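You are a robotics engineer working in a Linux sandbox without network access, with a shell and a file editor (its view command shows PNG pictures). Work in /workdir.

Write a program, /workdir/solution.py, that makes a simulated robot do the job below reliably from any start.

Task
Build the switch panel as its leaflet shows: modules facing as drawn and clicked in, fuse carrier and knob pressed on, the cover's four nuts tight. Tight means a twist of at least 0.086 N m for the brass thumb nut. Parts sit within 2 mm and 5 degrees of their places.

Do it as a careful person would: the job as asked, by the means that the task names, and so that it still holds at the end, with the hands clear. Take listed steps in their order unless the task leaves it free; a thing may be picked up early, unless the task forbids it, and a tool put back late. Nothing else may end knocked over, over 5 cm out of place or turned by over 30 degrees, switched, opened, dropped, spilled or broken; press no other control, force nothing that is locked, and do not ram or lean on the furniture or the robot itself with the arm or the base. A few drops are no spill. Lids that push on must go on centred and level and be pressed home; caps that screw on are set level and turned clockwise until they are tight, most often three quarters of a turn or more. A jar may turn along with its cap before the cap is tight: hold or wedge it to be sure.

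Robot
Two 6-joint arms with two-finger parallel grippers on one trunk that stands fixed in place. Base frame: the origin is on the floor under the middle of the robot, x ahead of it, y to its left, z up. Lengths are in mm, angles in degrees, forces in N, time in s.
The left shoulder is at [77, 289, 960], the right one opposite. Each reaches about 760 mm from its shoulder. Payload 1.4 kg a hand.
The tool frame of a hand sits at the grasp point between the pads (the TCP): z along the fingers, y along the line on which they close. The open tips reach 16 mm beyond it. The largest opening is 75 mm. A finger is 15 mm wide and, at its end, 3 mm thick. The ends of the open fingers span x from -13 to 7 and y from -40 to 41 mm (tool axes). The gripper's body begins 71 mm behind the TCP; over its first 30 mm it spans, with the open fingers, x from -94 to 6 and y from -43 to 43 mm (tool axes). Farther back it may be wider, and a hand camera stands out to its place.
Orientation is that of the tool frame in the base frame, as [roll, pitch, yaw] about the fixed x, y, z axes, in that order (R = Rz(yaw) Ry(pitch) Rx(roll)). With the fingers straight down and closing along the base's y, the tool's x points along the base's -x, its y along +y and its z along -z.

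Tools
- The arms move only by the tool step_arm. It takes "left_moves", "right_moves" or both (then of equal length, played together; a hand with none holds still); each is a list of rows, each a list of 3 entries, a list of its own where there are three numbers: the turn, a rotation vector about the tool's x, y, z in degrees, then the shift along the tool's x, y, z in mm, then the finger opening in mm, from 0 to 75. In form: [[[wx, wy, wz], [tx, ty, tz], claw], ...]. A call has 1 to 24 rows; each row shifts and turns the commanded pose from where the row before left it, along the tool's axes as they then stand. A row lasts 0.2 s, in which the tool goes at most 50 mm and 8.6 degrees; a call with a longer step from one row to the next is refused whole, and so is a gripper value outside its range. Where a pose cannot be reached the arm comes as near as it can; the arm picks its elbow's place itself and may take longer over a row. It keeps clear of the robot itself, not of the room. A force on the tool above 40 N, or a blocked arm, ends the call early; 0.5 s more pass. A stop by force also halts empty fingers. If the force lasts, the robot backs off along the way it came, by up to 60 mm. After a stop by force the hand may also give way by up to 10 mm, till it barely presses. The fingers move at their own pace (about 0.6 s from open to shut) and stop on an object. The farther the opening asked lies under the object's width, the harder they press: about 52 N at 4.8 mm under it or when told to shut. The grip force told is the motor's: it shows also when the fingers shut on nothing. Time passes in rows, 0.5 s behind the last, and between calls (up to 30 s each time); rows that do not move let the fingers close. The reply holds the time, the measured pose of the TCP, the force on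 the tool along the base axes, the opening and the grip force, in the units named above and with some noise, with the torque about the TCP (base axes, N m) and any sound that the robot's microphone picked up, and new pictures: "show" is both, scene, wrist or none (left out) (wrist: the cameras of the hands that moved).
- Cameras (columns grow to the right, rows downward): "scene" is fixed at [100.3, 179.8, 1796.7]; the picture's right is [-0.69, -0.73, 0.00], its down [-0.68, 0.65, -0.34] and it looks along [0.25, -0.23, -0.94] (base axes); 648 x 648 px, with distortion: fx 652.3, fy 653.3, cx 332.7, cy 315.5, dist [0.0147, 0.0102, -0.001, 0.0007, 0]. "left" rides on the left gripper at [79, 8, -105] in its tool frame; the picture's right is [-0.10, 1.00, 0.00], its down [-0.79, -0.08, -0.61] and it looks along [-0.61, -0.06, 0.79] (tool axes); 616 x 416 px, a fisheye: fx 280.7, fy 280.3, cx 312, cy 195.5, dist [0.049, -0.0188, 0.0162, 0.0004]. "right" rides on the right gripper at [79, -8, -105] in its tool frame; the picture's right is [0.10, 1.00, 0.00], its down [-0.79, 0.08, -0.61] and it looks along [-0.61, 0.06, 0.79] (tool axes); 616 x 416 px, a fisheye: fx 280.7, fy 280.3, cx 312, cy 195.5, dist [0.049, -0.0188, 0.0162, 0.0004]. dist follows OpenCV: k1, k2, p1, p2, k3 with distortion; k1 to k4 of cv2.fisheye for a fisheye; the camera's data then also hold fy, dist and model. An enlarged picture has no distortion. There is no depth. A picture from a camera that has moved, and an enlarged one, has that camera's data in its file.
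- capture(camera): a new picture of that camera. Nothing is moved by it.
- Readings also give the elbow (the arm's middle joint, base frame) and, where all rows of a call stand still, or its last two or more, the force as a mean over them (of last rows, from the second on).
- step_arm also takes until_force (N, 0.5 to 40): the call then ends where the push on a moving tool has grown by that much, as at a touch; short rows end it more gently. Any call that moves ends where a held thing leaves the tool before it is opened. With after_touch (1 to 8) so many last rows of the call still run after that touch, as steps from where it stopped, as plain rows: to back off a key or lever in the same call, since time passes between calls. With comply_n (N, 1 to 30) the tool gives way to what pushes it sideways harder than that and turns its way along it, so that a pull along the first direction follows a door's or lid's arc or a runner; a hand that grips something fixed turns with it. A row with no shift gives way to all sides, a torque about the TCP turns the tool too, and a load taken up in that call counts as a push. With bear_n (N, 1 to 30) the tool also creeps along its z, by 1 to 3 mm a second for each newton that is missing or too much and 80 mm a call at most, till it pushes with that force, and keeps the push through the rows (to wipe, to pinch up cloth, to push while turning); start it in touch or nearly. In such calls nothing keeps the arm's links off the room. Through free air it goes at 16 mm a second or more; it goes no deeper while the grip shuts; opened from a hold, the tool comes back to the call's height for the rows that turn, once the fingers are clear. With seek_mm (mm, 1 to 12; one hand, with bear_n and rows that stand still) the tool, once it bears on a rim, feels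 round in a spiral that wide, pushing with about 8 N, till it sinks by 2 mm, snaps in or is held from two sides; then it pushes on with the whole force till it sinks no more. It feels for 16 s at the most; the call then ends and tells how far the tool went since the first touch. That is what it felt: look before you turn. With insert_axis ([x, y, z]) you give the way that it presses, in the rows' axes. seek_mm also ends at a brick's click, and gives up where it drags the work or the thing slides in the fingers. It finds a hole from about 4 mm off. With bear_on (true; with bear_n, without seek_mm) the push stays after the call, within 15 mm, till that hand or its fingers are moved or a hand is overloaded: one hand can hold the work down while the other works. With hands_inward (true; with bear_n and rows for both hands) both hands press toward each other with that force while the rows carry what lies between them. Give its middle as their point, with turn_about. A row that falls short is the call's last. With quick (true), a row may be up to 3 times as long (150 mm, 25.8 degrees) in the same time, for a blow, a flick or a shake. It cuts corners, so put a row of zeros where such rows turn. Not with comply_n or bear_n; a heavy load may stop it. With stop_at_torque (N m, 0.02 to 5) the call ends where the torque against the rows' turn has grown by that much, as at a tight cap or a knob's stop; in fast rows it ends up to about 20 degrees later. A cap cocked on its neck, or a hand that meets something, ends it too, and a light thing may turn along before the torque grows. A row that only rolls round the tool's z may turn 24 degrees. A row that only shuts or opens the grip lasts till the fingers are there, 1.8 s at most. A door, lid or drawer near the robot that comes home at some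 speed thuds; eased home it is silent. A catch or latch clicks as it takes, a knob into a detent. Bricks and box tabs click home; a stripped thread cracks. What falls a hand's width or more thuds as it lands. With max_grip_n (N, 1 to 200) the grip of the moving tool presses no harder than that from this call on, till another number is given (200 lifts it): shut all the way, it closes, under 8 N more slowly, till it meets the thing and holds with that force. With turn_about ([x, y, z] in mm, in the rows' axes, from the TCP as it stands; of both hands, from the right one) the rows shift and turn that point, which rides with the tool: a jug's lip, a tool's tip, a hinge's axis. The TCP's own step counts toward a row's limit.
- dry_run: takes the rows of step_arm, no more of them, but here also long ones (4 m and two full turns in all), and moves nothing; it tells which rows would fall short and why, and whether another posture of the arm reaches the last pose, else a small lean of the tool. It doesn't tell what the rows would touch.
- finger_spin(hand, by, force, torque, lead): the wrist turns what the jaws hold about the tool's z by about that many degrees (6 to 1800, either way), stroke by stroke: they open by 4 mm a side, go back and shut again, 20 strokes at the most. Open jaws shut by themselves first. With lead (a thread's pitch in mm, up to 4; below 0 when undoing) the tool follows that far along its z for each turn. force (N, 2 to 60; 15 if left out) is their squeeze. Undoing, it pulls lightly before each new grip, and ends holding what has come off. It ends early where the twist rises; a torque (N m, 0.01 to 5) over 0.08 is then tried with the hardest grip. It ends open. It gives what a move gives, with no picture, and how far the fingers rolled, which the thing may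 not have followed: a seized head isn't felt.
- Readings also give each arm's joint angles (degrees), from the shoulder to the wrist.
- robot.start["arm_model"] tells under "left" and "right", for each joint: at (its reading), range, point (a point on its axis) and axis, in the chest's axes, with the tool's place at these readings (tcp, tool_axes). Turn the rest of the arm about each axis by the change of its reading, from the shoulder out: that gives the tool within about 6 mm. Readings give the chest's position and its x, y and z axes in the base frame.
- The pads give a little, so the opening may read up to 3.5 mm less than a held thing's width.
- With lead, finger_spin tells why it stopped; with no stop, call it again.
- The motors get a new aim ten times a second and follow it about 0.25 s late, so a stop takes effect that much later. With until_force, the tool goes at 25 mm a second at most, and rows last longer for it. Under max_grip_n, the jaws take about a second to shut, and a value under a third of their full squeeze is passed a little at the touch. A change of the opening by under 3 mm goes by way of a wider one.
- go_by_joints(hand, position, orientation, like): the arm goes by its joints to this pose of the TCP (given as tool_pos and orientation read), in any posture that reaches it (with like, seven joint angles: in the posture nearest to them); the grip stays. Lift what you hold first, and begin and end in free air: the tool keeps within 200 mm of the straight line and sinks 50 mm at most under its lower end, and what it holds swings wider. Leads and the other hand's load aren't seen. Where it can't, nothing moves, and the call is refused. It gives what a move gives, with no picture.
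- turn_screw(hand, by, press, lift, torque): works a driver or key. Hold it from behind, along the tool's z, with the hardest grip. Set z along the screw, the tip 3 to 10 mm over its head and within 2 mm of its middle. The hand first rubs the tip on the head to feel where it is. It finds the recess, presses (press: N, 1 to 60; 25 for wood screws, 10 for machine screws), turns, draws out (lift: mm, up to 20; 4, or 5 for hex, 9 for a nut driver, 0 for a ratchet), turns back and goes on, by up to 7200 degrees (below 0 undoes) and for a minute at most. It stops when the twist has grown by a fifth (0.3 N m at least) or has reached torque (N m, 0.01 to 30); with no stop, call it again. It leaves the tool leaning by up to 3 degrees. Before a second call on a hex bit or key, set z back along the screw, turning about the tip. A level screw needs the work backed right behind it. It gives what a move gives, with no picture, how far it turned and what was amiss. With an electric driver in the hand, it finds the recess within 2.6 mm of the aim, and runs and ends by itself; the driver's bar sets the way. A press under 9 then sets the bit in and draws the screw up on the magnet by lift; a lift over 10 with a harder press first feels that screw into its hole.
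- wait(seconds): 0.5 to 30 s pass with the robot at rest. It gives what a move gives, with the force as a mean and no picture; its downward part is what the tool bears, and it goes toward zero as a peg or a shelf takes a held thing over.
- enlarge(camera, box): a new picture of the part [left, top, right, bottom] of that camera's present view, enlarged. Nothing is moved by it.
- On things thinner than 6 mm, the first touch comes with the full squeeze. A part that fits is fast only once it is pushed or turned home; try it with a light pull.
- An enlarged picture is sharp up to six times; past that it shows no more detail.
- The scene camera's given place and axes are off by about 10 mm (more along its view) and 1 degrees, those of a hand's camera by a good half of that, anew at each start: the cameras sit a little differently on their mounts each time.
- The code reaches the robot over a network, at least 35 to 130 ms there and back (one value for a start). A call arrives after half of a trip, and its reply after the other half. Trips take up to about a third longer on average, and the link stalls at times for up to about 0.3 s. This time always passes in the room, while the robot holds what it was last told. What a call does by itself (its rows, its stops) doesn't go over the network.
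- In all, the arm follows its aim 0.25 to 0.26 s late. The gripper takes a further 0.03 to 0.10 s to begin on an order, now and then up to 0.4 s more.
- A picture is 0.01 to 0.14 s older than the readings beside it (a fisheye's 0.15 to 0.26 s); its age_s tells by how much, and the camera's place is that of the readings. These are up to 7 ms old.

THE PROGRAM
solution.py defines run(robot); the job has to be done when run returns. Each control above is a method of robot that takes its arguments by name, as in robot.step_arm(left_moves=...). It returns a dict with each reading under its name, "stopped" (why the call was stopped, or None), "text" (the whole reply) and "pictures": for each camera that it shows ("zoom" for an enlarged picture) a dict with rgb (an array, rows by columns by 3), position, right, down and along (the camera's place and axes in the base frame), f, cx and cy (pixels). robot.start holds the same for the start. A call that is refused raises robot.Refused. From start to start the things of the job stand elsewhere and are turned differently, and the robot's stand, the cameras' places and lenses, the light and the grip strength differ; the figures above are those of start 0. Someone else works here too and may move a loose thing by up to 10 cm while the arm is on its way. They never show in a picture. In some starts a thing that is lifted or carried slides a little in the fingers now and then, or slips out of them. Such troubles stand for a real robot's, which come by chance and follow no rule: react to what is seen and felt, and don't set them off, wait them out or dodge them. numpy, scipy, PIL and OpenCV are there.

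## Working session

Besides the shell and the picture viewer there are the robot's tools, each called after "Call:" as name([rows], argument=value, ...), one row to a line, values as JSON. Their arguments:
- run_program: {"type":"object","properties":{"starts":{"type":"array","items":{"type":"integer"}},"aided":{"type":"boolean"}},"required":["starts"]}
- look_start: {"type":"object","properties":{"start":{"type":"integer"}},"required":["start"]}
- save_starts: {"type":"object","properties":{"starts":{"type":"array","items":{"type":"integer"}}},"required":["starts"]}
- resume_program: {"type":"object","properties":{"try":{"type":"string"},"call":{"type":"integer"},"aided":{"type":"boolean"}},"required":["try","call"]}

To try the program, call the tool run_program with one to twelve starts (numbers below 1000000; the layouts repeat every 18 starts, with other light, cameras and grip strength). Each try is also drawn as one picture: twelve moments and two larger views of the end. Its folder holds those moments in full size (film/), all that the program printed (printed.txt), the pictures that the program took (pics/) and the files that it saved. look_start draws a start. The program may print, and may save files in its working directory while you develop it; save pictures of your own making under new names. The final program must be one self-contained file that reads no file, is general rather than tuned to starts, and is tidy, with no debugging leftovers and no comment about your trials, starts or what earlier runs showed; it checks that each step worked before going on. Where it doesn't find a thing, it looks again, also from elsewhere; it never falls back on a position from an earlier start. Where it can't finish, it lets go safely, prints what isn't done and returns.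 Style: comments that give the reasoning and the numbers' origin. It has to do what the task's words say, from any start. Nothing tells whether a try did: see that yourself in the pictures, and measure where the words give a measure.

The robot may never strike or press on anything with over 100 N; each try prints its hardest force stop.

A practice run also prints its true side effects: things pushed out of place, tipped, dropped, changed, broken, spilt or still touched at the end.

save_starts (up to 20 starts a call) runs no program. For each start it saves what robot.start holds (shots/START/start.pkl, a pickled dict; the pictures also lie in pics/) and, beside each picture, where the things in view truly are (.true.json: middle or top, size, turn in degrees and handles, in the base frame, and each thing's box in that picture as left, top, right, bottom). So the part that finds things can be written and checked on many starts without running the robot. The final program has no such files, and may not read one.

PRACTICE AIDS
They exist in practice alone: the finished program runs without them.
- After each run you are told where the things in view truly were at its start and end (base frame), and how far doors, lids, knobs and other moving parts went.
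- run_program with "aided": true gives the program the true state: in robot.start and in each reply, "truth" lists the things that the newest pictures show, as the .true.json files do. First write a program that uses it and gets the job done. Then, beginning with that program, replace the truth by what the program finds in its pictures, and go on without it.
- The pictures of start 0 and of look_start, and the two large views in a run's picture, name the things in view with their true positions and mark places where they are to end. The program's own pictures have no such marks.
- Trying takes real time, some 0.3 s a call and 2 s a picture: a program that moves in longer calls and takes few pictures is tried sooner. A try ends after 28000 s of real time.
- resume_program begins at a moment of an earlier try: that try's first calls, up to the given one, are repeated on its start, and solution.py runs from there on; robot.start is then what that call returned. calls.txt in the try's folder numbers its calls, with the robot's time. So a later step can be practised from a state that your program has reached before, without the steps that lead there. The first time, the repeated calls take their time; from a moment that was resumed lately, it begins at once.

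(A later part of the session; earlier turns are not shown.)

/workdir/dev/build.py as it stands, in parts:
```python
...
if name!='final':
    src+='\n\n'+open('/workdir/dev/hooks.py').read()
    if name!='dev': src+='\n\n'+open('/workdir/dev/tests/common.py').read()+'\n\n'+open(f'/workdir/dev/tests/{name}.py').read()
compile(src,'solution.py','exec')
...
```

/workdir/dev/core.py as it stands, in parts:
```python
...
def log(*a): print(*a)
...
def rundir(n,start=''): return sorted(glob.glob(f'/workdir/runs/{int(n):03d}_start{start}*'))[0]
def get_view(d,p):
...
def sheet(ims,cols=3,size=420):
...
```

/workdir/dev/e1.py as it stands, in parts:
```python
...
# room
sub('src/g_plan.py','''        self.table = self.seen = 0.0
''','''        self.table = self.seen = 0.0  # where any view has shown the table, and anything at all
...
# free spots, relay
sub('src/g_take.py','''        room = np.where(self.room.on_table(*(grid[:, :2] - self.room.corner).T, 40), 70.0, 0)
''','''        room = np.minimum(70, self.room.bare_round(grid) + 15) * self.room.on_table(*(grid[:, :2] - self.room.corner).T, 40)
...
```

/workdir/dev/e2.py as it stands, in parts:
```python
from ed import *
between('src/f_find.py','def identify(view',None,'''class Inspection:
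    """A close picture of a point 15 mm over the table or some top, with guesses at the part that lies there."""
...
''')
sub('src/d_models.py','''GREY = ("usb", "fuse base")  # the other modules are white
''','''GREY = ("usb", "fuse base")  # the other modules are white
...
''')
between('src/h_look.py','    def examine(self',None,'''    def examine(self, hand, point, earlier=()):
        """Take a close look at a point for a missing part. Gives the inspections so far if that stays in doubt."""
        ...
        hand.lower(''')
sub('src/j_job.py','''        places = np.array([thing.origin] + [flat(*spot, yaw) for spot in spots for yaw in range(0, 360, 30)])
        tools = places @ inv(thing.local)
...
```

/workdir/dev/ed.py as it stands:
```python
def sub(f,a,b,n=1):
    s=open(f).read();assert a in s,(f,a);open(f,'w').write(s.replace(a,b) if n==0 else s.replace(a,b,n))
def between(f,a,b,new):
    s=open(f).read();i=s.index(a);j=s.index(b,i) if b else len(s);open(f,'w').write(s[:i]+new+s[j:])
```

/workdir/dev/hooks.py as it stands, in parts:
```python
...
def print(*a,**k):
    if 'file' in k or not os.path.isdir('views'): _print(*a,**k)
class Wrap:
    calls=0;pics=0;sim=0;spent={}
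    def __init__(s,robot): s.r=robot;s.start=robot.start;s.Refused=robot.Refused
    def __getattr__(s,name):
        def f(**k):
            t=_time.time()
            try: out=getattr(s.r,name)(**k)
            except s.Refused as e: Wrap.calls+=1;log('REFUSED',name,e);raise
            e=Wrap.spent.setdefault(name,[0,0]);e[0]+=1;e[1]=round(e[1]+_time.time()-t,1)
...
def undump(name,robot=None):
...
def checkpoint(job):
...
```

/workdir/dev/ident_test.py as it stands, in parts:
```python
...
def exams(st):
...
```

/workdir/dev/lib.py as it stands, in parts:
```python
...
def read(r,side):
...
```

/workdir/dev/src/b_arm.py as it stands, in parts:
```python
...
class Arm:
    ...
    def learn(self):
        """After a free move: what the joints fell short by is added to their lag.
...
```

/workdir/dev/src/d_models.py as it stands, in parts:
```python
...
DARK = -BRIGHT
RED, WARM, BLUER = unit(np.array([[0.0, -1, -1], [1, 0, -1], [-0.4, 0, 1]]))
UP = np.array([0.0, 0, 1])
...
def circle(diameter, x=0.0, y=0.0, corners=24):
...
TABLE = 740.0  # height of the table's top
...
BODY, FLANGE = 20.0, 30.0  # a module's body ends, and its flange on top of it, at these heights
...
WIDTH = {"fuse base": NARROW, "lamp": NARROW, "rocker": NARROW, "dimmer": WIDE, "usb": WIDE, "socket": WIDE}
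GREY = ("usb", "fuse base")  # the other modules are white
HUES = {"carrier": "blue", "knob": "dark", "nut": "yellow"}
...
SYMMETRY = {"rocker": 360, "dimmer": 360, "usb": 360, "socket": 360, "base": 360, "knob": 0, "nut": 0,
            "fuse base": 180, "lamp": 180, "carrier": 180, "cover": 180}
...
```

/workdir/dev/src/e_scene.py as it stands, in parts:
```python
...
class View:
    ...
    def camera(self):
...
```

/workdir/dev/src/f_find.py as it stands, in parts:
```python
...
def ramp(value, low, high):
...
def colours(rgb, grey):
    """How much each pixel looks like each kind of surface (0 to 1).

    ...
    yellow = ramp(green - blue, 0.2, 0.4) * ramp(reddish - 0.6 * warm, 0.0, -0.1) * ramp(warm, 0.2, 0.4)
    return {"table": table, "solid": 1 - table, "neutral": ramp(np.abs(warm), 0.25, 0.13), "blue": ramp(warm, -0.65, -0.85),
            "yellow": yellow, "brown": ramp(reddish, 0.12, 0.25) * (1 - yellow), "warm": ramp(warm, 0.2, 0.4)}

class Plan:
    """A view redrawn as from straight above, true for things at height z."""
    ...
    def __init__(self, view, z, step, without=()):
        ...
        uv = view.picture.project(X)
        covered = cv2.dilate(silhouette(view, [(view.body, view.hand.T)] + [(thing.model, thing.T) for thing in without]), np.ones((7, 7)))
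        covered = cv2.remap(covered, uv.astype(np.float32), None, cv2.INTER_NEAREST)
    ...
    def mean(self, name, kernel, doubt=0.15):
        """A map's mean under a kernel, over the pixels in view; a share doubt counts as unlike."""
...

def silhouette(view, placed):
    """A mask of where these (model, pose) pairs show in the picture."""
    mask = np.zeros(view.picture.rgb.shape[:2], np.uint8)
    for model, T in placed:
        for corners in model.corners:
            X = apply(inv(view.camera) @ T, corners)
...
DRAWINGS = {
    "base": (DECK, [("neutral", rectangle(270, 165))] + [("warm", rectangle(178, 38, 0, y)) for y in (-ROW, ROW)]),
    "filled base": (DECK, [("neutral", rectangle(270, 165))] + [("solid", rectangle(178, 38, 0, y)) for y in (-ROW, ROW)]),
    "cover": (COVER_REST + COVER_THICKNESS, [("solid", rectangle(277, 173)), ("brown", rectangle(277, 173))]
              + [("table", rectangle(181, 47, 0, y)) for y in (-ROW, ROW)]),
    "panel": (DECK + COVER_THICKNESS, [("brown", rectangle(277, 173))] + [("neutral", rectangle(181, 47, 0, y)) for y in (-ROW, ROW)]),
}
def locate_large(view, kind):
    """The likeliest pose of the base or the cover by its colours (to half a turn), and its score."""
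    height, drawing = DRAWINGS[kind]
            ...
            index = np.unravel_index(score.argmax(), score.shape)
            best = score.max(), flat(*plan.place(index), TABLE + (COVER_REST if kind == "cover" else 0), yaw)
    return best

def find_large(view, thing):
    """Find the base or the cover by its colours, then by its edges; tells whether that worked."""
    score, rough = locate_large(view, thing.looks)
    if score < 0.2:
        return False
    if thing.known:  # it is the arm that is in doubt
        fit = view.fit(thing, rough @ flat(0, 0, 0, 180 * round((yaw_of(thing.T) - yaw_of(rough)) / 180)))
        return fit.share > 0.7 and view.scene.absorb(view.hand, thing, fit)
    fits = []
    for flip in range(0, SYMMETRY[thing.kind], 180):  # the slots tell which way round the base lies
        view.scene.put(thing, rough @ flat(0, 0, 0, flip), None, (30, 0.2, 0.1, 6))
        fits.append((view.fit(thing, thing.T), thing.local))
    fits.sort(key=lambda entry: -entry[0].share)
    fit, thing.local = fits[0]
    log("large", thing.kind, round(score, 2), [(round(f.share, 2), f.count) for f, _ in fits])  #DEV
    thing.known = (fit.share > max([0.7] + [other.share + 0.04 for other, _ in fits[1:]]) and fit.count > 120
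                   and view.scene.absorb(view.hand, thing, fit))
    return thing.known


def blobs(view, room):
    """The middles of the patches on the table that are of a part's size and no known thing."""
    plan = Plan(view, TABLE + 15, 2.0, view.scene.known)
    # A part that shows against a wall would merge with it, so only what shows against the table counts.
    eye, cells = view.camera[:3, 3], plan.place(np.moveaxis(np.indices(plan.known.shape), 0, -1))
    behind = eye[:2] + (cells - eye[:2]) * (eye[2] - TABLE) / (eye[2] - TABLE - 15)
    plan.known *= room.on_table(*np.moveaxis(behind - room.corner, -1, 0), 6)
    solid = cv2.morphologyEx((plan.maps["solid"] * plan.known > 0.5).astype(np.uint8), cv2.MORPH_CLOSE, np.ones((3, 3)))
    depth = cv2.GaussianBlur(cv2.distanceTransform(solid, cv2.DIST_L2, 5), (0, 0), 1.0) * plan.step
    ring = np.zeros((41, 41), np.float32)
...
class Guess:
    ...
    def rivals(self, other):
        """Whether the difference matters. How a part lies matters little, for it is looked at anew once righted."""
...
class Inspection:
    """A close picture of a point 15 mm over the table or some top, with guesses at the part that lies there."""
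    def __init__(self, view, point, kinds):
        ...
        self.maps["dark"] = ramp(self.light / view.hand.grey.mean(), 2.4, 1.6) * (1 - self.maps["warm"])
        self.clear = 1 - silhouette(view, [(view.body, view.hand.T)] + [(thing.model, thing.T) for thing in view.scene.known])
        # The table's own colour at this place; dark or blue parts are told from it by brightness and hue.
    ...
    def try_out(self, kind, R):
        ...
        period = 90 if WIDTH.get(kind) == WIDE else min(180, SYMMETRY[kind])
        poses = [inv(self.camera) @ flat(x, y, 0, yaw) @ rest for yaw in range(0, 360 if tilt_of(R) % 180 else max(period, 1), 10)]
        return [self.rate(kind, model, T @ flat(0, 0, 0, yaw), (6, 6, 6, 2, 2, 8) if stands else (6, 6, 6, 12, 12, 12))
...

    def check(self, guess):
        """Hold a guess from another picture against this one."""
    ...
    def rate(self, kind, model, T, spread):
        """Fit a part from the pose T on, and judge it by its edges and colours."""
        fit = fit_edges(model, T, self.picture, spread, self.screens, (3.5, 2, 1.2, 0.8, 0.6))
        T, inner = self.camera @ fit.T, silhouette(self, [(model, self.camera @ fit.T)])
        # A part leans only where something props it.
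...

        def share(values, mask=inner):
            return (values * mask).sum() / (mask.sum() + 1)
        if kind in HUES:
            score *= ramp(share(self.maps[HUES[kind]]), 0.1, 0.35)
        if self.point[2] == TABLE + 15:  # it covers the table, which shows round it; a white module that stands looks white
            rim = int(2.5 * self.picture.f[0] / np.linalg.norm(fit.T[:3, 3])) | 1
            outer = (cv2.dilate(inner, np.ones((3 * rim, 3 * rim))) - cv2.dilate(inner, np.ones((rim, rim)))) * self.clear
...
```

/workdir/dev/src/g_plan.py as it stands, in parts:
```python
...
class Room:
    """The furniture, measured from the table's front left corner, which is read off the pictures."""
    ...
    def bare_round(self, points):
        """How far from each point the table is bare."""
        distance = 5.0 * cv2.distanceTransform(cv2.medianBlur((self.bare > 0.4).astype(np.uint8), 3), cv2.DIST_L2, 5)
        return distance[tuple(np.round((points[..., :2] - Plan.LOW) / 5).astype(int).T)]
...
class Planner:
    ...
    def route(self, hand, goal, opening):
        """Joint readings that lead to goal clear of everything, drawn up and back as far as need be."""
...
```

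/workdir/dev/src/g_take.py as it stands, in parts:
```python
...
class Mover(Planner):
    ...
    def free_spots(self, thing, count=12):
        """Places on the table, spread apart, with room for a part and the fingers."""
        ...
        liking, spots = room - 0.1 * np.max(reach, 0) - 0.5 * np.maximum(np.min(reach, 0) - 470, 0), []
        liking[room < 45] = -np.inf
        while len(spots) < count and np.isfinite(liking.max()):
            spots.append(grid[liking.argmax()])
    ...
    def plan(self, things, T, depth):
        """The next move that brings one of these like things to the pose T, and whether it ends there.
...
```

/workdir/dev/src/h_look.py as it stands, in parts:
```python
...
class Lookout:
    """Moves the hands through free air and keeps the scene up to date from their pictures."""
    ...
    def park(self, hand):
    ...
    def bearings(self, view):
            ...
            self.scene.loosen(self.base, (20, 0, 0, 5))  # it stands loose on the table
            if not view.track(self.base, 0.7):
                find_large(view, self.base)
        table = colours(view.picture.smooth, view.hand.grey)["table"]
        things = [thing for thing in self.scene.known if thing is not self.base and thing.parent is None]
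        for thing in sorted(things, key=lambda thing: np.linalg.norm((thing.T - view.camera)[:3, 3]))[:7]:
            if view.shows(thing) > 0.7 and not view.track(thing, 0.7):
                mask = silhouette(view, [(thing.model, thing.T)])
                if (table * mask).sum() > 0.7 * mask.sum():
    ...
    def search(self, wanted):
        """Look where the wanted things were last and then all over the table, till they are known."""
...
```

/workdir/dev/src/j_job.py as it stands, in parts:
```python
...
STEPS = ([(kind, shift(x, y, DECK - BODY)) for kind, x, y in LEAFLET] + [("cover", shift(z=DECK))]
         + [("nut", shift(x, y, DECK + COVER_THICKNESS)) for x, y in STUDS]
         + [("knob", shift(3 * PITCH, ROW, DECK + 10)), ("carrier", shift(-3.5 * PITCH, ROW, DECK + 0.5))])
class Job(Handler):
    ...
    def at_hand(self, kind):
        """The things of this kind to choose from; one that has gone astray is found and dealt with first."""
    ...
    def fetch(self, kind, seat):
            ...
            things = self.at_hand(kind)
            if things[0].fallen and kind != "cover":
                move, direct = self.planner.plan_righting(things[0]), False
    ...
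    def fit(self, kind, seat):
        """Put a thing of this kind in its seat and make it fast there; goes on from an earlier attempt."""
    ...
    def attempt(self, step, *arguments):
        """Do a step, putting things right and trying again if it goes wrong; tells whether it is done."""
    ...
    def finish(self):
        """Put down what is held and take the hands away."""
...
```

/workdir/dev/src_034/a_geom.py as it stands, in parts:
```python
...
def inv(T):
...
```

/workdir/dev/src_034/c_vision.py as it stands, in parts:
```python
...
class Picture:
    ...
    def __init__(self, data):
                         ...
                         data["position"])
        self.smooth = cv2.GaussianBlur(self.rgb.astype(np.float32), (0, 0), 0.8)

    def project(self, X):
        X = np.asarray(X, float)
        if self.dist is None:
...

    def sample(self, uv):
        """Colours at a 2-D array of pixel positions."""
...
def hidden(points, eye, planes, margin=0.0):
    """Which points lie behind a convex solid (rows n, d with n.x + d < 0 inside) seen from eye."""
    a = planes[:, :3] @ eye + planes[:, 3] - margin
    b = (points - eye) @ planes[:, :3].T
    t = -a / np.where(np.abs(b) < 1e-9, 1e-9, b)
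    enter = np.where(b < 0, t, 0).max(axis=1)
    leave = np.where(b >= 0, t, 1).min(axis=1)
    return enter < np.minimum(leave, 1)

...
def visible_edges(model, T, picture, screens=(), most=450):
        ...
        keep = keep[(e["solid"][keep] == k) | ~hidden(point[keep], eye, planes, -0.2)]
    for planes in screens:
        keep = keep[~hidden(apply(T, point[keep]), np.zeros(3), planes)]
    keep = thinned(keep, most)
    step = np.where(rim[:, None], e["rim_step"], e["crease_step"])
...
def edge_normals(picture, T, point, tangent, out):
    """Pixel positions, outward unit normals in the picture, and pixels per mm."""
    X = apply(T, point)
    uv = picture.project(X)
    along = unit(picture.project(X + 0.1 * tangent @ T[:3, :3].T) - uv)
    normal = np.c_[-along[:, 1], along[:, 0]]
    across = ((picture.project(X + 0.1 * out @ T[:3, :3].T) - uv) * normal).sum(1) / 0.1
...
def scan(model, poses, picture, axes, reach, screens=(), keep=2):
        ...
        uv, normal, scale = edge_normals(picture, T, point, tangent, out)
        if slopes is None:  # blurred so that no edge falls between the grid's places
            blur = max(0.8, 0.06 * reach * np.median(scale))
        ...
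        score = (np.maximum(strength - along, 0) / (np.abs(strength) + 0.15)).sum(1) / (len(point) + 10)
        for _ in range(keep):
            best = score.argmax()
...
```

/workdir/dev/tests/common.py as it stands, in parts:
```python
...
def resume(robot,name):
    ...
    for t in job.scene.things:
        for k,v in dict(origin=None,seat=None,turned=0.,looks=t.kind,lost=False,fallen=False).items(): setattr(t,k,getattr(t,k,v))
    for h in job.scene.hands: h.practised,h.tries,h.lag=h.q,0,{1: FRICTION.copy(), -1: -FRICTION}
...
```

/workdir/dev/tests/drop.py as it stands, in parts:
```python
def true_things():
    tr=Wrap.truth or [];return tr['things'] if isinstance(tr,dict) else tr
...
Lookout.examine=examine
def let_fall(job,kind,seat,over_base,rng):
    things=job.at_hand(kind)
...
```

View /workdir/dev/v/a.png

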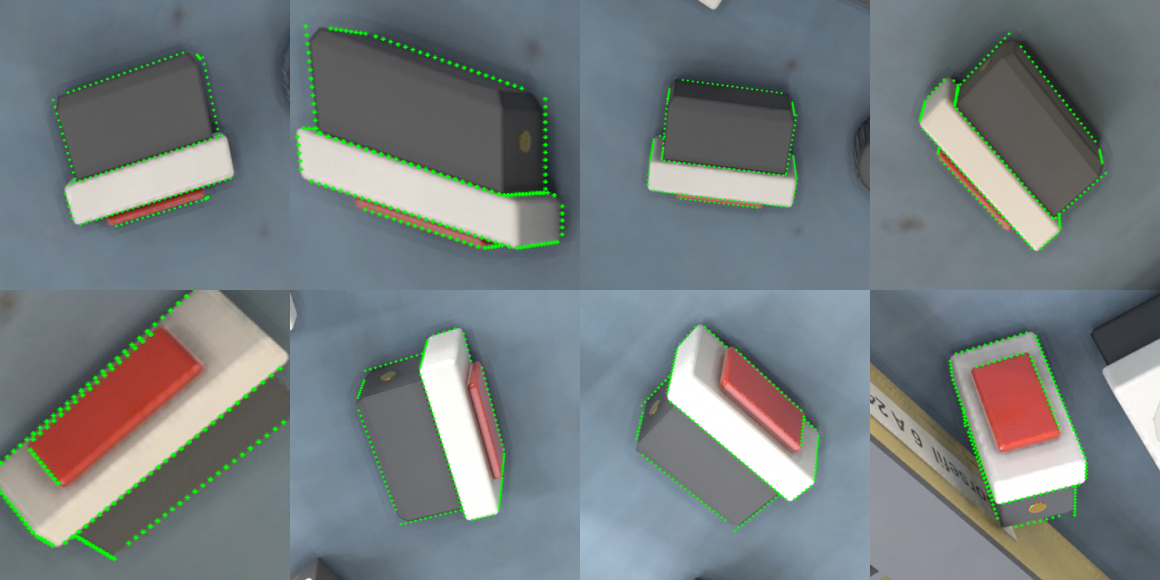

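```bash
cd /workdir/dev; cat > e3.py <<'E'
from ed import *
sub('src/d_models.py','np.array([[0.0, -1, -1], [1, 0, -1]','np.array([[0.7, -1, -1], [1, 0, -1]')
between('src/f_find.py','''        poses = [inv(self.camera) @ flat(x, y, 0, yaw)''','''    def check(self''','''        sectors = np.arange(0, 360, 10).reshape(4, -1) if tilt_of(R) % 180 else [range(0, max(period, 1), 10)]
        starts = [T for yaws in sectors for _, T in scan(model, [inv(self.camera) @ flat(x, y, 0, yaw) @ rest for yaw in yaws],
                                                         self.picture, self.camera[:2, :3], 22, self.screens, 1)]
        if not stands:
            return [self.rate(kind, model, T, (6, 6, 6, 12, 12, 12)) for T in starts]
        return [self.rate(kind, model, T @ flat(0, 0, 0, yaw), (6, 6, 6, 2, 2, 8))
                for T in starts for yaw in range(0, SYMMETRY[kind] or 1, period or 1)]

''')
between('src/f_find.py','''        T, inner = self.camera @ fit.T''','''        def share(''','''        T = self.camera @ fit.T
        inner = silhouette(self, [(model.corners, T)])
        # The marks of a fallen part are seen edge on, if at all. A part leans only where something props it.
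        score = fit.share * fit.details ** (0.5 if tilt_of(T) < 12 else 0.2) * (0.85 if 15 < tilt_of(T) < 65 else 1)

''')
sub('src/f_find.py','''        if self.point[2] == TABLE + 15:  # it covers''','''        elif kind not in GREY:  # a white flange on a dark body
            flange, body, marks = (silhouette(self, [(solids, T)]) > 0 for solids in (model.corners[:1], model.corners[1:2], model.corners[2:]))
            flange, body = (flange & ~marks, body & ~flange) if inv(fit.T)[2, 3] > BODY else (flange & ~body, body)
            if min(flange.sum(), body.sum()) > 0.12 * inner.sum():
                score *= ramp(np.percentile(self.light[flange], 30) / (np.percentile(self.light[body], 70) + 1), 1.0, 1.7)
        if self.point[2] == TABLE + 15:  # it covers''')
sub('src/f_find.py','''    """A mask of where these (model, pose) pairs show in the picture."""''','''    """A mask of where these pairs of solids (their corners) and pose show in the picture."""''')
sub('src/f_find.py','''    for model, T in placed:
        for corners in model.corners:''','''    for solids, T in placed:
        for corners in solids:''')
sub('src/f_find.py','''def silhouette(view, placed):''','''def taken(view, things):
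    """A mask of where the hand and these things show in the picture."""
    return silhouette(view, [(view.body.corners, view.hand.T)] + [(thing.model.corners, thing.T) for thing in things])


def silhouette(view, placed):''')
sub('src/f_find.py','''cv2.dilate(silhouette(view, [(view.body, view.hand.T)] + [(thing.model, thing.T) for thing in without]), np.ones((7, 7)))''','cv2.dilate(taken(view, without), np.ones((7, 7)))')
sub('src/f_find.py','''1 - silhouette(view, [(view.body, view.hand.T)] + [(thing.model, thing.T) for thing in view.scene.known])''','1 - taken(view, view.scene.known)')
sub('src/h_look.py','silhouette(view, [(thing.model, thing.T)])','silhouette(view, [(thing.model.corners, thing.T)])')
E
python3 e3.py; (timeout 560 python3 ident_test.py 42 43 44 45 46 47 > v/o1.txt 2>&1 &  timeout 560 python3 ident_test.py 48 49 50 51 52 53 > v/o2.txt 2>&1; wait); cat v/o1.txt v/o2.txt | cut -c1-220
```

```text
42 rocker switch [442. -49. 785.] tilt 77 yaw -174.0 foot 17 [124, 132, 153] single ['rock 0.49/146 rock 0.14/1', 'rock 0.22/43 rock 0.00/2', 'rock 0.37/134 rock 0.04/2']
      rock 0.30/89 [449. -18. 790.]
      rock 0.25/88 [448. -17. 790.]
43 red pilot lamp [421. 361. 750.] tilt 85 yaw -91.0 foot -2 [107, 204] single ['lamp 0.78/85 lamp 0.07/6', 'lamp 0.96/82 lamp 0.00/1']
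      lamp 0.87/83 [429. 359. 751.]
44 brass thumb nu [501. 226. 749.] tilt 90 yaw 117.0 foot -4 [114, 119, 196] single ['nut 0.77/90 nut 0.45/2', 'nut 0.48/67 nut 0.26/1', 'nut 0.66/90 nut 0.44/2']
      nut 0.63/90 [491. 230. 751.]
      nut 0.65/90 [491. 230. 749.]
44 brass thumb nu [402. 40. 749.] tilt 90 yaw 59.0 foot -4 [208, 211] single ['nut 0.45/66 nut 0.35/1', 'nut 0.38/156 nut 0.28/0']
      nut 0.55/89 [396.  42. 750.]
44 black dimmer k [ 547. -281. 747.] tilt 180 yaw 103.0 foot 0 [257, 272] single ['knob 0.65/174 knob 0.13/1', 'knob 0.73/178 knob 0.14/0']
      knob 0.67/177 [ 538. -276.  751.]
44 rocker switch [540. 22. 799.] tilt 85 yaw -134.0 foot 46 [362, 450] single ['rock 0.44/89 rock 0.00/1', 'rock 0.77/85 rock 0.09/0']
      rock 0.55/85 [530.  24. 797.]
47 blue fuse carr [ 450. -285. 748.] tilt 90 yaw 114.0 foot 0 [80, 156] single ['carr 0.60/89 carr 0.39/0', 'carr 0.61/83 carr 0.26/0']
      carr 0.53/85 [ 443. -284.  748.]
49 red pilot lamp [ 360. -302. 750.] tilt 85 yaw 20.0 foot -2 [109, 144, 235] single ['lamp 0.71/83 lamp 0.07/2', 'lamp 0.69/85 lamp 0.05/3', 'lamp 0.88/84 lamp 0.02/0']
      lamp 0.71/84 [ 354. -300.  748.]
      lamp 0.76/84 [ 354. -299.  749.]
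49 red pilot lamp [ 417. -177. 762.] tilt 22 yaw 67.0 foot -2 [404, 409] single ['lamp 0.35/28', 'lamp 0.46/1 lamp 0.28/176']
      lamp 0.53/25 [ 413. -175.  762.]
50 rocker switch [ 468. -474. 768.] tilt 85 yaw 76.0 foot 15 [172, 287, 348] single ['rock 0.65/84 rock 0.01/1', 'rock 0.59/85 rock 0.00/1', 'rock 0.24/76 rock 0.00/0']
      rock 0.62/84 [ 470. -475.  765.]
      rock 0.60/84 [ 470. -475.  767.]
51 red pilot lamp [ 524. -362. 750.] tilt 85 yaw -91.0 foot -2 [159, 161] single ['lamp 0.52/85 lamp 0.05/0', 'lamp 0.75/85 lamp 0.00/2']
      lamp 0.63/85 [ 529. -358.  750.]
53 blue fuse carr [ 325. -321. 748.] tilt 90 yaw 75.0 foot 0 [109, 111] single ['carr 0.82/89 carr 0.67/1', 'carr 0.92/92 carr 0.31/0']
      carr 0.87/91 carr 0.50/2 [ 349. -319.  749.]
53 blue fuse carr [ 327. -319. 748.] tilt 90 yaw 76.0 foot 0 [118, 123] single ['carr 0.79/90 carr 0.67/1', 'carr 0.90/91 carr 0.34/0']
      carr 0.85/91 carr 0.50/2 [ 350. -317.  749.]
53 blue fuse carr [ 327. -318. 748.] tilt 90 yaw 76.0 foot 0 [130, 132] single ['carr 0.80/89 carr 0.66/1', 'carr 0.90/92 carr 0.34/0']
      carr 0.85/91 carr 0.51/2 [ 351. -316.  748.]
53 red pilot lamp [270. 43. 761.] tilt 78 yaw 154.0 foot -4 [164, 201] single ['lamp 0.24/79 lamp 0.00/0', 'lamp 0.52/79 lamp 0.04/2']
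      lamp 0.36/79 [290.  44. 762.]
```

```bash
cd /workdir/dev; cat > t10.py <<'E'
from ident_test import *
def top(G): return ' '.join(f'{g.kind[:4]} {g.score:.2f}/{tilt_of(g.T):.0f}' for g in G[:1]+[g for g in G if G[0].rivals(g)][:1])
if sys.argv[1]=='survey':
  for st in sys.argv[2:]:
    d=rundir(34,st);out=[]
    for b in open(d+'/log.txt').read().split('SURVEY')[0].split('\n'):
        m=re.search(r" p(\d+)\] ident \[([-\d\. ]+)\] (.*)",b)
        if m:
            v=get_view(d,m.group(1));old=eval(m.group(3));G=Inspection(v,np.array(m.group(2).split(),float),dict.fromkeys(t.kind for t in v.scene.things if not t.known and t.kind not in DRAWINGS)).guesses
            if old and (G[0].kind!=old[0][0] or abs(G[0].score-old[0][1])>.06 or .27<G[0].score<.5): out.append(f'p{m.group(1)} {old[0][0][:4]} {old[0][1]} -> {top(G)}')
    print(st,out,flush=True)
else:
  for st in sys.argv[2:]:
    d,E=exams(st);E=[e for e in E if e[2][2]>760 and not e[3] and any(k in WIDTH for k in e[1])][:45];S=[]
    for e in E[::2]:
        G=Inspection(get_view(d,e[0]),e[2],[k for k in e[1] if k in WIDTH]).guesses
        S.append((round(float(G[0].score),2),G[0].kind[:4],e[0]) if G else (0,'',0))
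    print(st,sorted(S)[::-1][:6],len(S),flush=True)
E
(timeout 560 python3 t10.py survey 42 45 47 49 50 53 > v/o1.txt 2>&1 &  timeout 560 python3 t10.py top 42 44 45 46 49 50 52 > v/o2.txt 2>&1; wait); cat v/o1.txt v/o2.txt | cut -c1-420
```

```text
42 ['p29 nut 0.99 -> nut 0.84/3 knob 0.25/2']
45 ['p13 carr 0.1 -> usb 0.06/1 usb 0.06/3', 'p14 nut 0.96 -> nut 0.64/2 knob 0.12/2', 'p33 nut 0.91 -> nut 0.82/0 usb 0.01/1']
47 ['p19 carr 0.94 -> carr 0.78/1 fuse 0.07/1', 'p26 nut 0.38 -> nut 0.61/3 fuse 0.01/0', 'p28 nut 0.79 -> nut 0.65/1 fuse 0.01/0', 'p35 rock 0.94 -> rock 0.86/1 rock 0.22/2', 'p42 nut 0.07 -> nut 0.00/0', 'p45 nut 0.84 -> nut 0.74/1']
49 ['p11 nut 0.86 -> nut 0.93/1 knob 0.20/1', 'p12 carr 0.06 -> usb 0.01/1 usb 0.01/0', 'p15 nut 0.84 -> nut 0.61/2 knob 0.23/2', 'p16 nut 0.92 -> nut 0.80/1 knob 0.19/0', 'p35 carr 0.01 -> usb 0.00/0 usb 0.00/1']
50 ['p11 nut 0.96 -> nut 0.87/1 knob 0.23/1', 'p12 nut 0.86 -> nut 0.79/1 knob 0.23/0', 'p23 carr 0.01 -> nut 0.00/0 lamp 0.00/1', 'p52 nut 0.1 -> nut 0.00/0']
53 ['p10 nut 0.97 -> nut 0.87/1 knob 0.21/1', 'p11 carr 0.07 -> usb 0.03/0 usb 0.02/0', 'p14 carr 0.02 -> usb 0.02/1 usb 0.02/1', 'p15 carr 0.07 -> knob 0.04/1 usb 0.03/1', 'p49 nut 0.01 -> usb 0.01/1 usb 0.01/0', 'p52 nut 0.48 -> nut 0.49/3 usb 0.01/0']
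42 [(0.57, 'rock', 184), (0.5, 'rock', 135), (0.49, 'rock', 152), (0.49, 'rock', 130), (0.46, 'rock', 171), (0.43, 'rock', 180)] 23
44 [(0.52, 'rock', 417), (0.48, 'rock', 363), (0.44, 'rock', 387), (0.38, 'rock', 360), (0.36, 'rock', 390), (0.32, 'rock', 367)] 23
45 [] 0
46 [(0.58, 'rock', 209), (0.42, 'rock', 181), (0.38, 'rock', 197), (0.35, 'rock', 164), (0.34, 'rock', 200), (0.31, 'rock', 179)] 23
```

```bash
cd /workdir/dev; cat > e4.py <<'E'
from ed import *
sub('src/f_find.py','''            score *= ramp(share(self.maps[HUES[kind]]), 0.1, 0.35)
        elif kind not in GREY:  # a white flange on a dark body
''','''            score *= ramp(share(self.maps[HUES[kind]]), 0.04, 0.2)
        else:  # a flange on a dark body, and no brass or brown in either
''')
sub('src/f_find.py','''            if min(flange.sum(), body.sum()) > 0.12 * inner.sum():
''','''            score *= ramp(share(self.maps["warm"], flange | body), 0.35, 0.1)
            if kind not in GREY and min(flange.sum(), body.sum()) > 0.12 * inner.sum():
''')
E
python3 e4.py; cat > t11.py <<'E'
from ident_test import *
import cProfile,pstats
d,E=exams(42);e=next(e for e in E if e[0]==184);v=get_view(d,184)
pr=cProfile.Profile();pr.enable();l=Inspection(v,e[2],['rocker']);pr.disable();print(len(l.screens),l.picture.rgb.shape,l.guesses[0].score)
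pstats.Stats(pr).sort_stats('tottime').print_stats(10)
E
python3 t11.py | tail -22 | cut -c1-140; nproc; env | grep -i thread
```

```text
17 (616, 616, 3) 0.0
         345347 function calls (345345 primitive calls) in 9.369 seconds

   Ordered by: internal time
   List reduced from 256 to 10 due to restriction <10>

   ncalls  tottime  percall  cumtime  percall filename:lineno(function)
    22540    1.902    0.000    1.902    0.000 {method 'reduce' of 'numpy.ufunc' objects}
       26    1.850    0.071    7.553    0.291 /workdir/dev/src/c_vision.py:170(scan)
      909    1.731    0.002    1.731    0.002 {remap}
     7740    0.754    0.000    1.113    0.000 /workdir/dev/src/c_vision.py:39(hidden)
       26    0.678    0.026    0.678    0.026 {GaussianBlur}
      387    0.287    0.001    1.844    0.005 /workdir/dev/src/c_vision.py:59(visible_edges)
     8756    0.183    0.000    0.190    0.000 /workdir/dev/src/a_geom.py:55(apply)
     5310    0.181    0.000    0.181    0.000 {method 'astype' of 'numpy.ndarray' objects}
       52    0.121    0.002    0.121    0.002 {Sobel}


2
```

```bash
cd /workdir/dev; cat > e5.py <<'E'
from ed import *
sub('src/c_vision.py','''(0, 0), 0.8)

    def project''','''(0, 0), 0.8)
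        self.sloped = {}

    def project''')
sub('src/c_vision.py','''    def sample(self, uv):''','''    def slopes(self, blur):
        """The colours' change to the right and downward, relative to the brightness, after blurring."""
        if blur not in self.sloped:
            smooth = cv2.GaussianBlur(self.rgb.astype(np.float32), (0, 0), blur)
            level = (smooth.mean(2, keepdims=True) + 25) * 8 / (2.5 * blur)
            self.sloped[blur] = [cv2.Sobel(smooth, -1, *order) / level for order in ((1, 0), (0, 1))]
        return self.sloped[blur]

    def sample(self, uv):''')
between('src/c_vision.py','''        if slopes is None:''','''        for _ in range(keep):''','''        # The picture is blurred so that no edge falls between the grid's places.
        slopes = slopes or picture.slopes(max(0.8, round(0.15 * reach * np.median(scale)) * 0.4))
        moves = np.array([picture.project(apply(T, point) + axis) - uv for axis in axes])
        where = (uv + (grid @ moves.reshape(2, -1)).reshape(len(grid), -1, 2)).astype(np.float32)
        dx, dy = (np.moveaxis(cv2.remap(slope, where, None, cv2.INTER_LINEAR), 2, 0).copy() for slope in slopes)
        (nx, ny), step = normal.T.astype(np.float32), step.T[:, None].astype(np.float32)
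        across, along = dx * nx + dy * ny, np.sqrt(((dx * ny - dy * nx) ** 2).sum(0))
        strength = np.where(step.any(0), -(across * step).sum(0), np.sqrt((across ** 2).sum(0)))
        score = (np.maximum(strength - along, 0) / (np.abs(strength) + 0.15)).sum(1) / (len(point) + 10)
''')
sub('src/c_vision.py','''    a = planes[:, :3] @ eye + planes[:, 3] - margin
    b = (points - eye) @ planes[:, :3].T
    t = -a / np.where(np.abs(b) < 1e-9, 1e-9, b)
    enter = np.where(b < 0, t, 0).max(axis=1)
    leave = np.where(b >= 0, t, 1).min(axis=1)
''','''    a = planes[:, :3] @ eye + planes[:, 3] - margin
    b = planes[:, :3] @ (points - eye).T
    t = -a[:, None] / np.where(np.abs(b) < 1e-9, 1e-9, b)
    enter = np.where(b < 0, t, 0).max(axis=0)
    leave = np.where(b >= 0, t, 1).min(axis=0)
''')
sub('src/c_vision.py','''    for planes in screens:
        keep = keep[~hidden(apply(T, point[keep]), np.zeros(3), planes)]
''','''    X = apply(T, point)
    for planes in screens:
        keep = keep[~hidden(X[keep], np.zeros(3), planes)]
''')
E
python3 e5.py; python3 t11.py | tail -22 | cut -c1-140 | head -14; cat > plan_route.py <<'E'
from plan_test import *
# bare map from the survey views of a run, free spots, and a carry route
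for st in sys.argv[1:]:
    d=rundir(34,st);L=open(d+'/log.txt').read();c,p=map(int,re.search(r"c(\d+) p(\d+)\] SURVEY",L).groups())
    class R: pass
    job=undump(f'{d}/job_{c}.pkl',R());room=Room()
    for k in range(1,p+1):
        v=get_view(d,k)
        if v.picture.dist is not None: room.learn(v)
    job.room.bare=room.bare
    for t in job.scene.things: t.moves=0
    t=job.scene.things[3];spots=job.planner.free_spots(t);print(st,len(spots),[tuple(s[:2].astype(int).tolist()) for s in spots])
    im=cv2.cvtColor((np.clip(room.bare,0,1)*255).astype(np.uint8),cv2.COLOR_GRAY2RGB)
    for s in spots: cv2.circle(im,tuple(((s[:2]-Plan.LOW)/5).astype(int)[::-1].tolist()),2,(255,0,0),-1)
    for t in job.scene.known: cv2.circle(im,tuple(((t.T[:2,3]-Plan.LOW)/5).astype(int)[::-1].tolist()),2,(0,160,0),-1)
    globals().setdefault('ims',[]).append(np.ascontiguousarray(im[::-1,::-1]))
sheet(ims,2,296)
E
python3 plan_route.py 47 49 50 53 && echo ok
```

```text
17 (616, 616, 3) 0.0
         341708 function calls (341706 primitive calls) in 5.798 seconds

   Ordered by: internal time
   List reduced from 254 to 10 due to restriction <10>

   ncalls  tottime  percall  cumtime  percall filename:lineno(function)
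      909    1.404    0.002    1.404    0.002 {remap}
     7740    0.796    0.000    0.946    0.000 /workdir/dev/src/c_vision.py:48(hidden)
       26    0.787    0.030    3.887    0.150 /workdir/dev/src/c_vision.py:180(scan)
    22530    0.432    0.000    0.432    0.000 {method 'reduce' of 'numpy.ufunc' objects}
      387    0.279    0.001    1.570    0.004 /workdir/dev/src/c_vision.py:68(visible_edges)
     3348    0.114    0.000    0.117    0.000 /workdir/dev/src/c_vision.py:18(project)
        4    0.114    0.028    0.114    0.028 {GaussianBlur}
47 8 [(290, -95), (380, -260), (440, -290), (440, 220), (485, -410), (440, -350), (290, -455), (605, -470)]
49 12 [(260, 205), (230, -20), (320, 205), (245, 145), (410, -275), (245, -425), (245, 265), (365, -380), (365, -320), (245, 325), (245, 385), (410, -425)]
50 6 [(350, -65), (350, -5), (350, -350), (380, 415), (530, -50), (545, 295)]
53 12 [(260, -95), (260, -155), (350, -320), (275, -365), (260, 145), (305, -200), (335, -380), (410, -290), (260, -425), (530, -350), (395, -395), (575, -395)]
ok
```

View /workdir/dev/v/a.png

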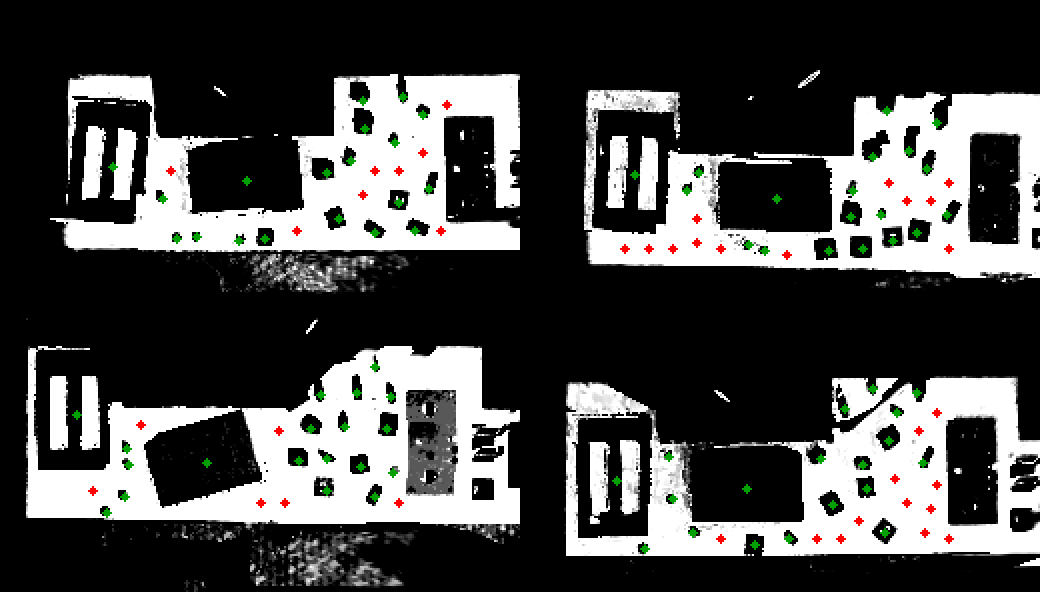

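```bash
cd /workdir/dev; cat > e6.py <<'E'
from ed import *
sub('src/g_plan.py','(self.bare > 0.4)','(self.bare > 0.6)')
sub('src/g_take.py','''        liking[room < 45] = -np.inf
''','''        liking -= 0.5 * np.maximum(self.room.corner[0] + 100 - grid[:, 0], 0)  # parts may roll off the edge
        liking[room < 45] = -np.inf
''')
sub('src/f_find.py','''"yellow": yellow, "brown": ramp(reddish, 0.12, 0.25) * (1 - yellow), "warm": ramp(warm, 0.2, 0.4)}''','''"yellow": yellow, "brown": brown, "not brown": 1 - brown, "warm": ramp(warm, 0.2, 0.4)}''')
sub('src/f_find.py','''    return {"table": table''','''    brown = ramp(reddish, 0.12, 0.25) * (1 - yellow)
    return {"table": table''')
sub('src/f_find.py','''    "panel": (''','''    "fallen cover": (DECK / 2, [("brown", rectangle(277, 173))] + [("not brown", rectangle(181, 47, 0, y)) for y in (-ROW, ROW)]),
    "panel": (''')
sub('src/f_find.py','''    """The likeliest pose of the base or the cover by its colours (to half a turn), and its score."""''','''    """The score and the likeliest pose (to half a turn) of the top of the base or the cover, by its colours."""''')
sub('src/f_find.py','''TABLE + (COVER_REST if kind == "cover" else 0), yaw)''','TABLE + height, yaw)')
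between('src/f_find.py','def find_large','def blobs','''def find_large(view, thing):
    """Find the base or the cover by its colours, then by its edges; tells whether that worked."""
    score, top = locate_large(view, "fallen cover" if thing.lost else thing.looks)
    if score < 0.2:
        return False
    rough = flat(*top[:2, 3], TABLE + COVER_REST * (thing.kind == "cover"), yaw_of(top))
    if thing.known:  # it is the arm that is in doubt
        fit = view.fit(thing, rough @ flat(0, 0, 0, 180 * round((yaw_of(thing.T) - yaw_of(rough)) / 180)))
        return fit.share > 0.7 and view.scene.absorb(view.hand, thing, fit)
    # The slots tell which way round the base lies. The cover may have fallen flat, or aslant on something.
    starts, spread = [rough @ flat(0, 0, 0, flip) for flip in range(0, SYMMETRY[thing.kind], 180)], (30, 0.2, 0.1, 6)
    if thing.lost:
        ray, spread = top[:3, 3] - view.camera[:3, 3], (30, 15, 6, 6)
        starts = [shift(*ray / ray[2] * higher) @ top for higher in (-24, -10, 8, 28)]
        starts += [top @ pose(turn(axis, way * tilt)) for axis, tilt in (("x", 16), ("y", 11)) for way in (-1, 1)]
    fits, last = [], thing.local
    for start in starts:
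        view.scene.put(thing, start, None, spread)
        fits.append((view.fit(thing, start), start))
    fits.sort(key=lambda entry: -entry[0].share)
    fit, thing.local = fits[0]
    log("large", thing.kind, round(score, 2), [(round(f.share, 2), f.count) for f, _ in fits])  #DEV
    least = max([0.7] + [other.share + 0.04 for other, _ in fits[1:] if not thing.lost])
    if not (fit.share > least and fit.count > 120 and view.scene.absorb(view.hand, thing, fit)):
        thing.known, thing.local = False, last
    return thing.known


''')
sub('src/h_look.py','''            if not view.track(self.base, 0.7):
                find_large(view, self.base)
''','''            if not view.track(self.base, 0.7):
                doubt = self.scene.P.copy()
                self.scene.loosen(self.base, (50, 0, 0, 15))
                if not find_large(view, self.base):
                    self.scene.P = doubt
''')
sub('src/j_job.py','''things[0].fallen and kind != "cover":''','things[0].fallen:')
sub('hooks.py','''            t=_time.time()
''','''            t=_time.time()
            if t-_T0>Wrap.limit: log('TIME GUARD');raise Guard()
''')
sub('hooks.py','''class Wrap:
    calls=0;''','''class Guard(Exception): pass
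class Wrap:
    limit=6600;calls=0;''')
E
python3 e6.py; cat > tests/cover.py <<'E'
def true_things():
    tr=Wrap.truth or [];return tr['things'] if isinstance(tr,dict) else tr
def brief(t): return f"{t['name'][:14]} {np.round(t['centre'])} tilt {t.get('tilt')} yaw {t.get('yaw')} foot {t['foot_top_z'][0]-740:.0f}"
_adopt=Lookout.adopt
def adopt(self,hand,guess,hk):
    ok=_adopt(self,hand,guess,hk)
    c=[t for t in true_things() if 'centre' in t and 'panel' not in t['name'] and 'cover' not in t['name'] and np.linalg.norm(np.array(t['centre'][:2])-guess.T[:2,3])<45]
    if self.scene.upset: log('  ADOPT',ok,guess.kind,guess.T[:3,3].round(),round(tilt_of(guess.T)),[brief(t) for t in c][:2])
    return ok
Lookout.adopt=adopt
def let_fall(job,kind,seat,share):
    move,direct=job.planner.plan(job.at_hand(kind),job.base.T@seat,FITTINGS[kind].release)
    job.busy=move.thing;job.pick(move);hand=move.hand
    end=shift(z=FITTINGS[kind].hover+20)@move.target@inv(move.thing.local)
    path=np.r_[[hand.q],job.planner.route(hand,hand.reading(end),hand.claw)]
    q=np.concatenate([np.linspace(a,b,2+int(np.abs(a-b).max()/1.5))[1:] for a,b in zip(path,path[1:])])
    n=max(4,int(len(q)*share))
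    for other in job.scene.hands:
        if other is not hand: job.park(other)
    job.parked.discard(hand);hand.follow(q[:n-3],.5);hand.claw=min(75,hand.width+14);hand.follow(q[n-3:n],.5)
    log('DROP',kind,round(share,2),move.thing.T[:3,3].round())
    job.robot.wait(seconds=1.5);hand.set_claw(0)
def run(robot):
    Wrap.limit=1500
    os.mkdir('views');job=Job(Wrap(robot));rng=np.random.default_rng(start_no());seats=dict(STEPS[::-1])
    try:
        job.attempt(job.calibrate);preload(job)
        for kind in [['rocker','socket','lamp','usb'][start_no()%4],'cover']:
            state={}
            def step():
                if not state:
                    let_fall(job,kind,seats[kind],rng.uniform(.25,.85));state[1]=1;raise Trouble('dropped')
                if kind=='cover':
                    job.at_hand(kind);log('COVER',twist(job.cover.T).round(),[brief(t) for t in true_things() if 'cover' in t['name'] or 'panel' in t['name']])
                job.fit(kind,seats[kind])
            ok=job.attempt(step);log('STEP',kind,ok,round(Wrap.sim));checkpoint(job)
            if not ok:
                job.finish();job.scene.things=[t for t in job.scene.things if t.known or not t.lost]
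        job.finish();log('END')
    except Exception: log('CRASH',traceback.format_exc()[-900:]);checkpoint(job)
E
sed -i 's/        job.attempt(job.calibrate);preload(job)/        ok=job.attempt(job.survey);log("SURVEY",ok,round(Wrap.sim),"missing",[t.kind for t in job.scene.things if not t.known]);checkpoint(job)/' tests/cover.py
python3 - <<'E'
import re
s=open('/workdir/dev/tests/cover.py').read();i=s.index('def let_fall')
c=open('/workdir/dev/tests/common.py').read()
if 'def true_things' not in c: open('/workdir/dev/tests/common.py','a').write(s[:i])
open('/workdir/dev/tests/cover.py','w').write(s[i:])
E
sed -i "s/lost=False,fallen=False)/lost=False,fallen=False,moves=0)/" tests/common.py
python3 build.py cover; python3 -m pyflakes ../solution.py 2>/dev/null | head
```

```text
cover 2482 lines
```

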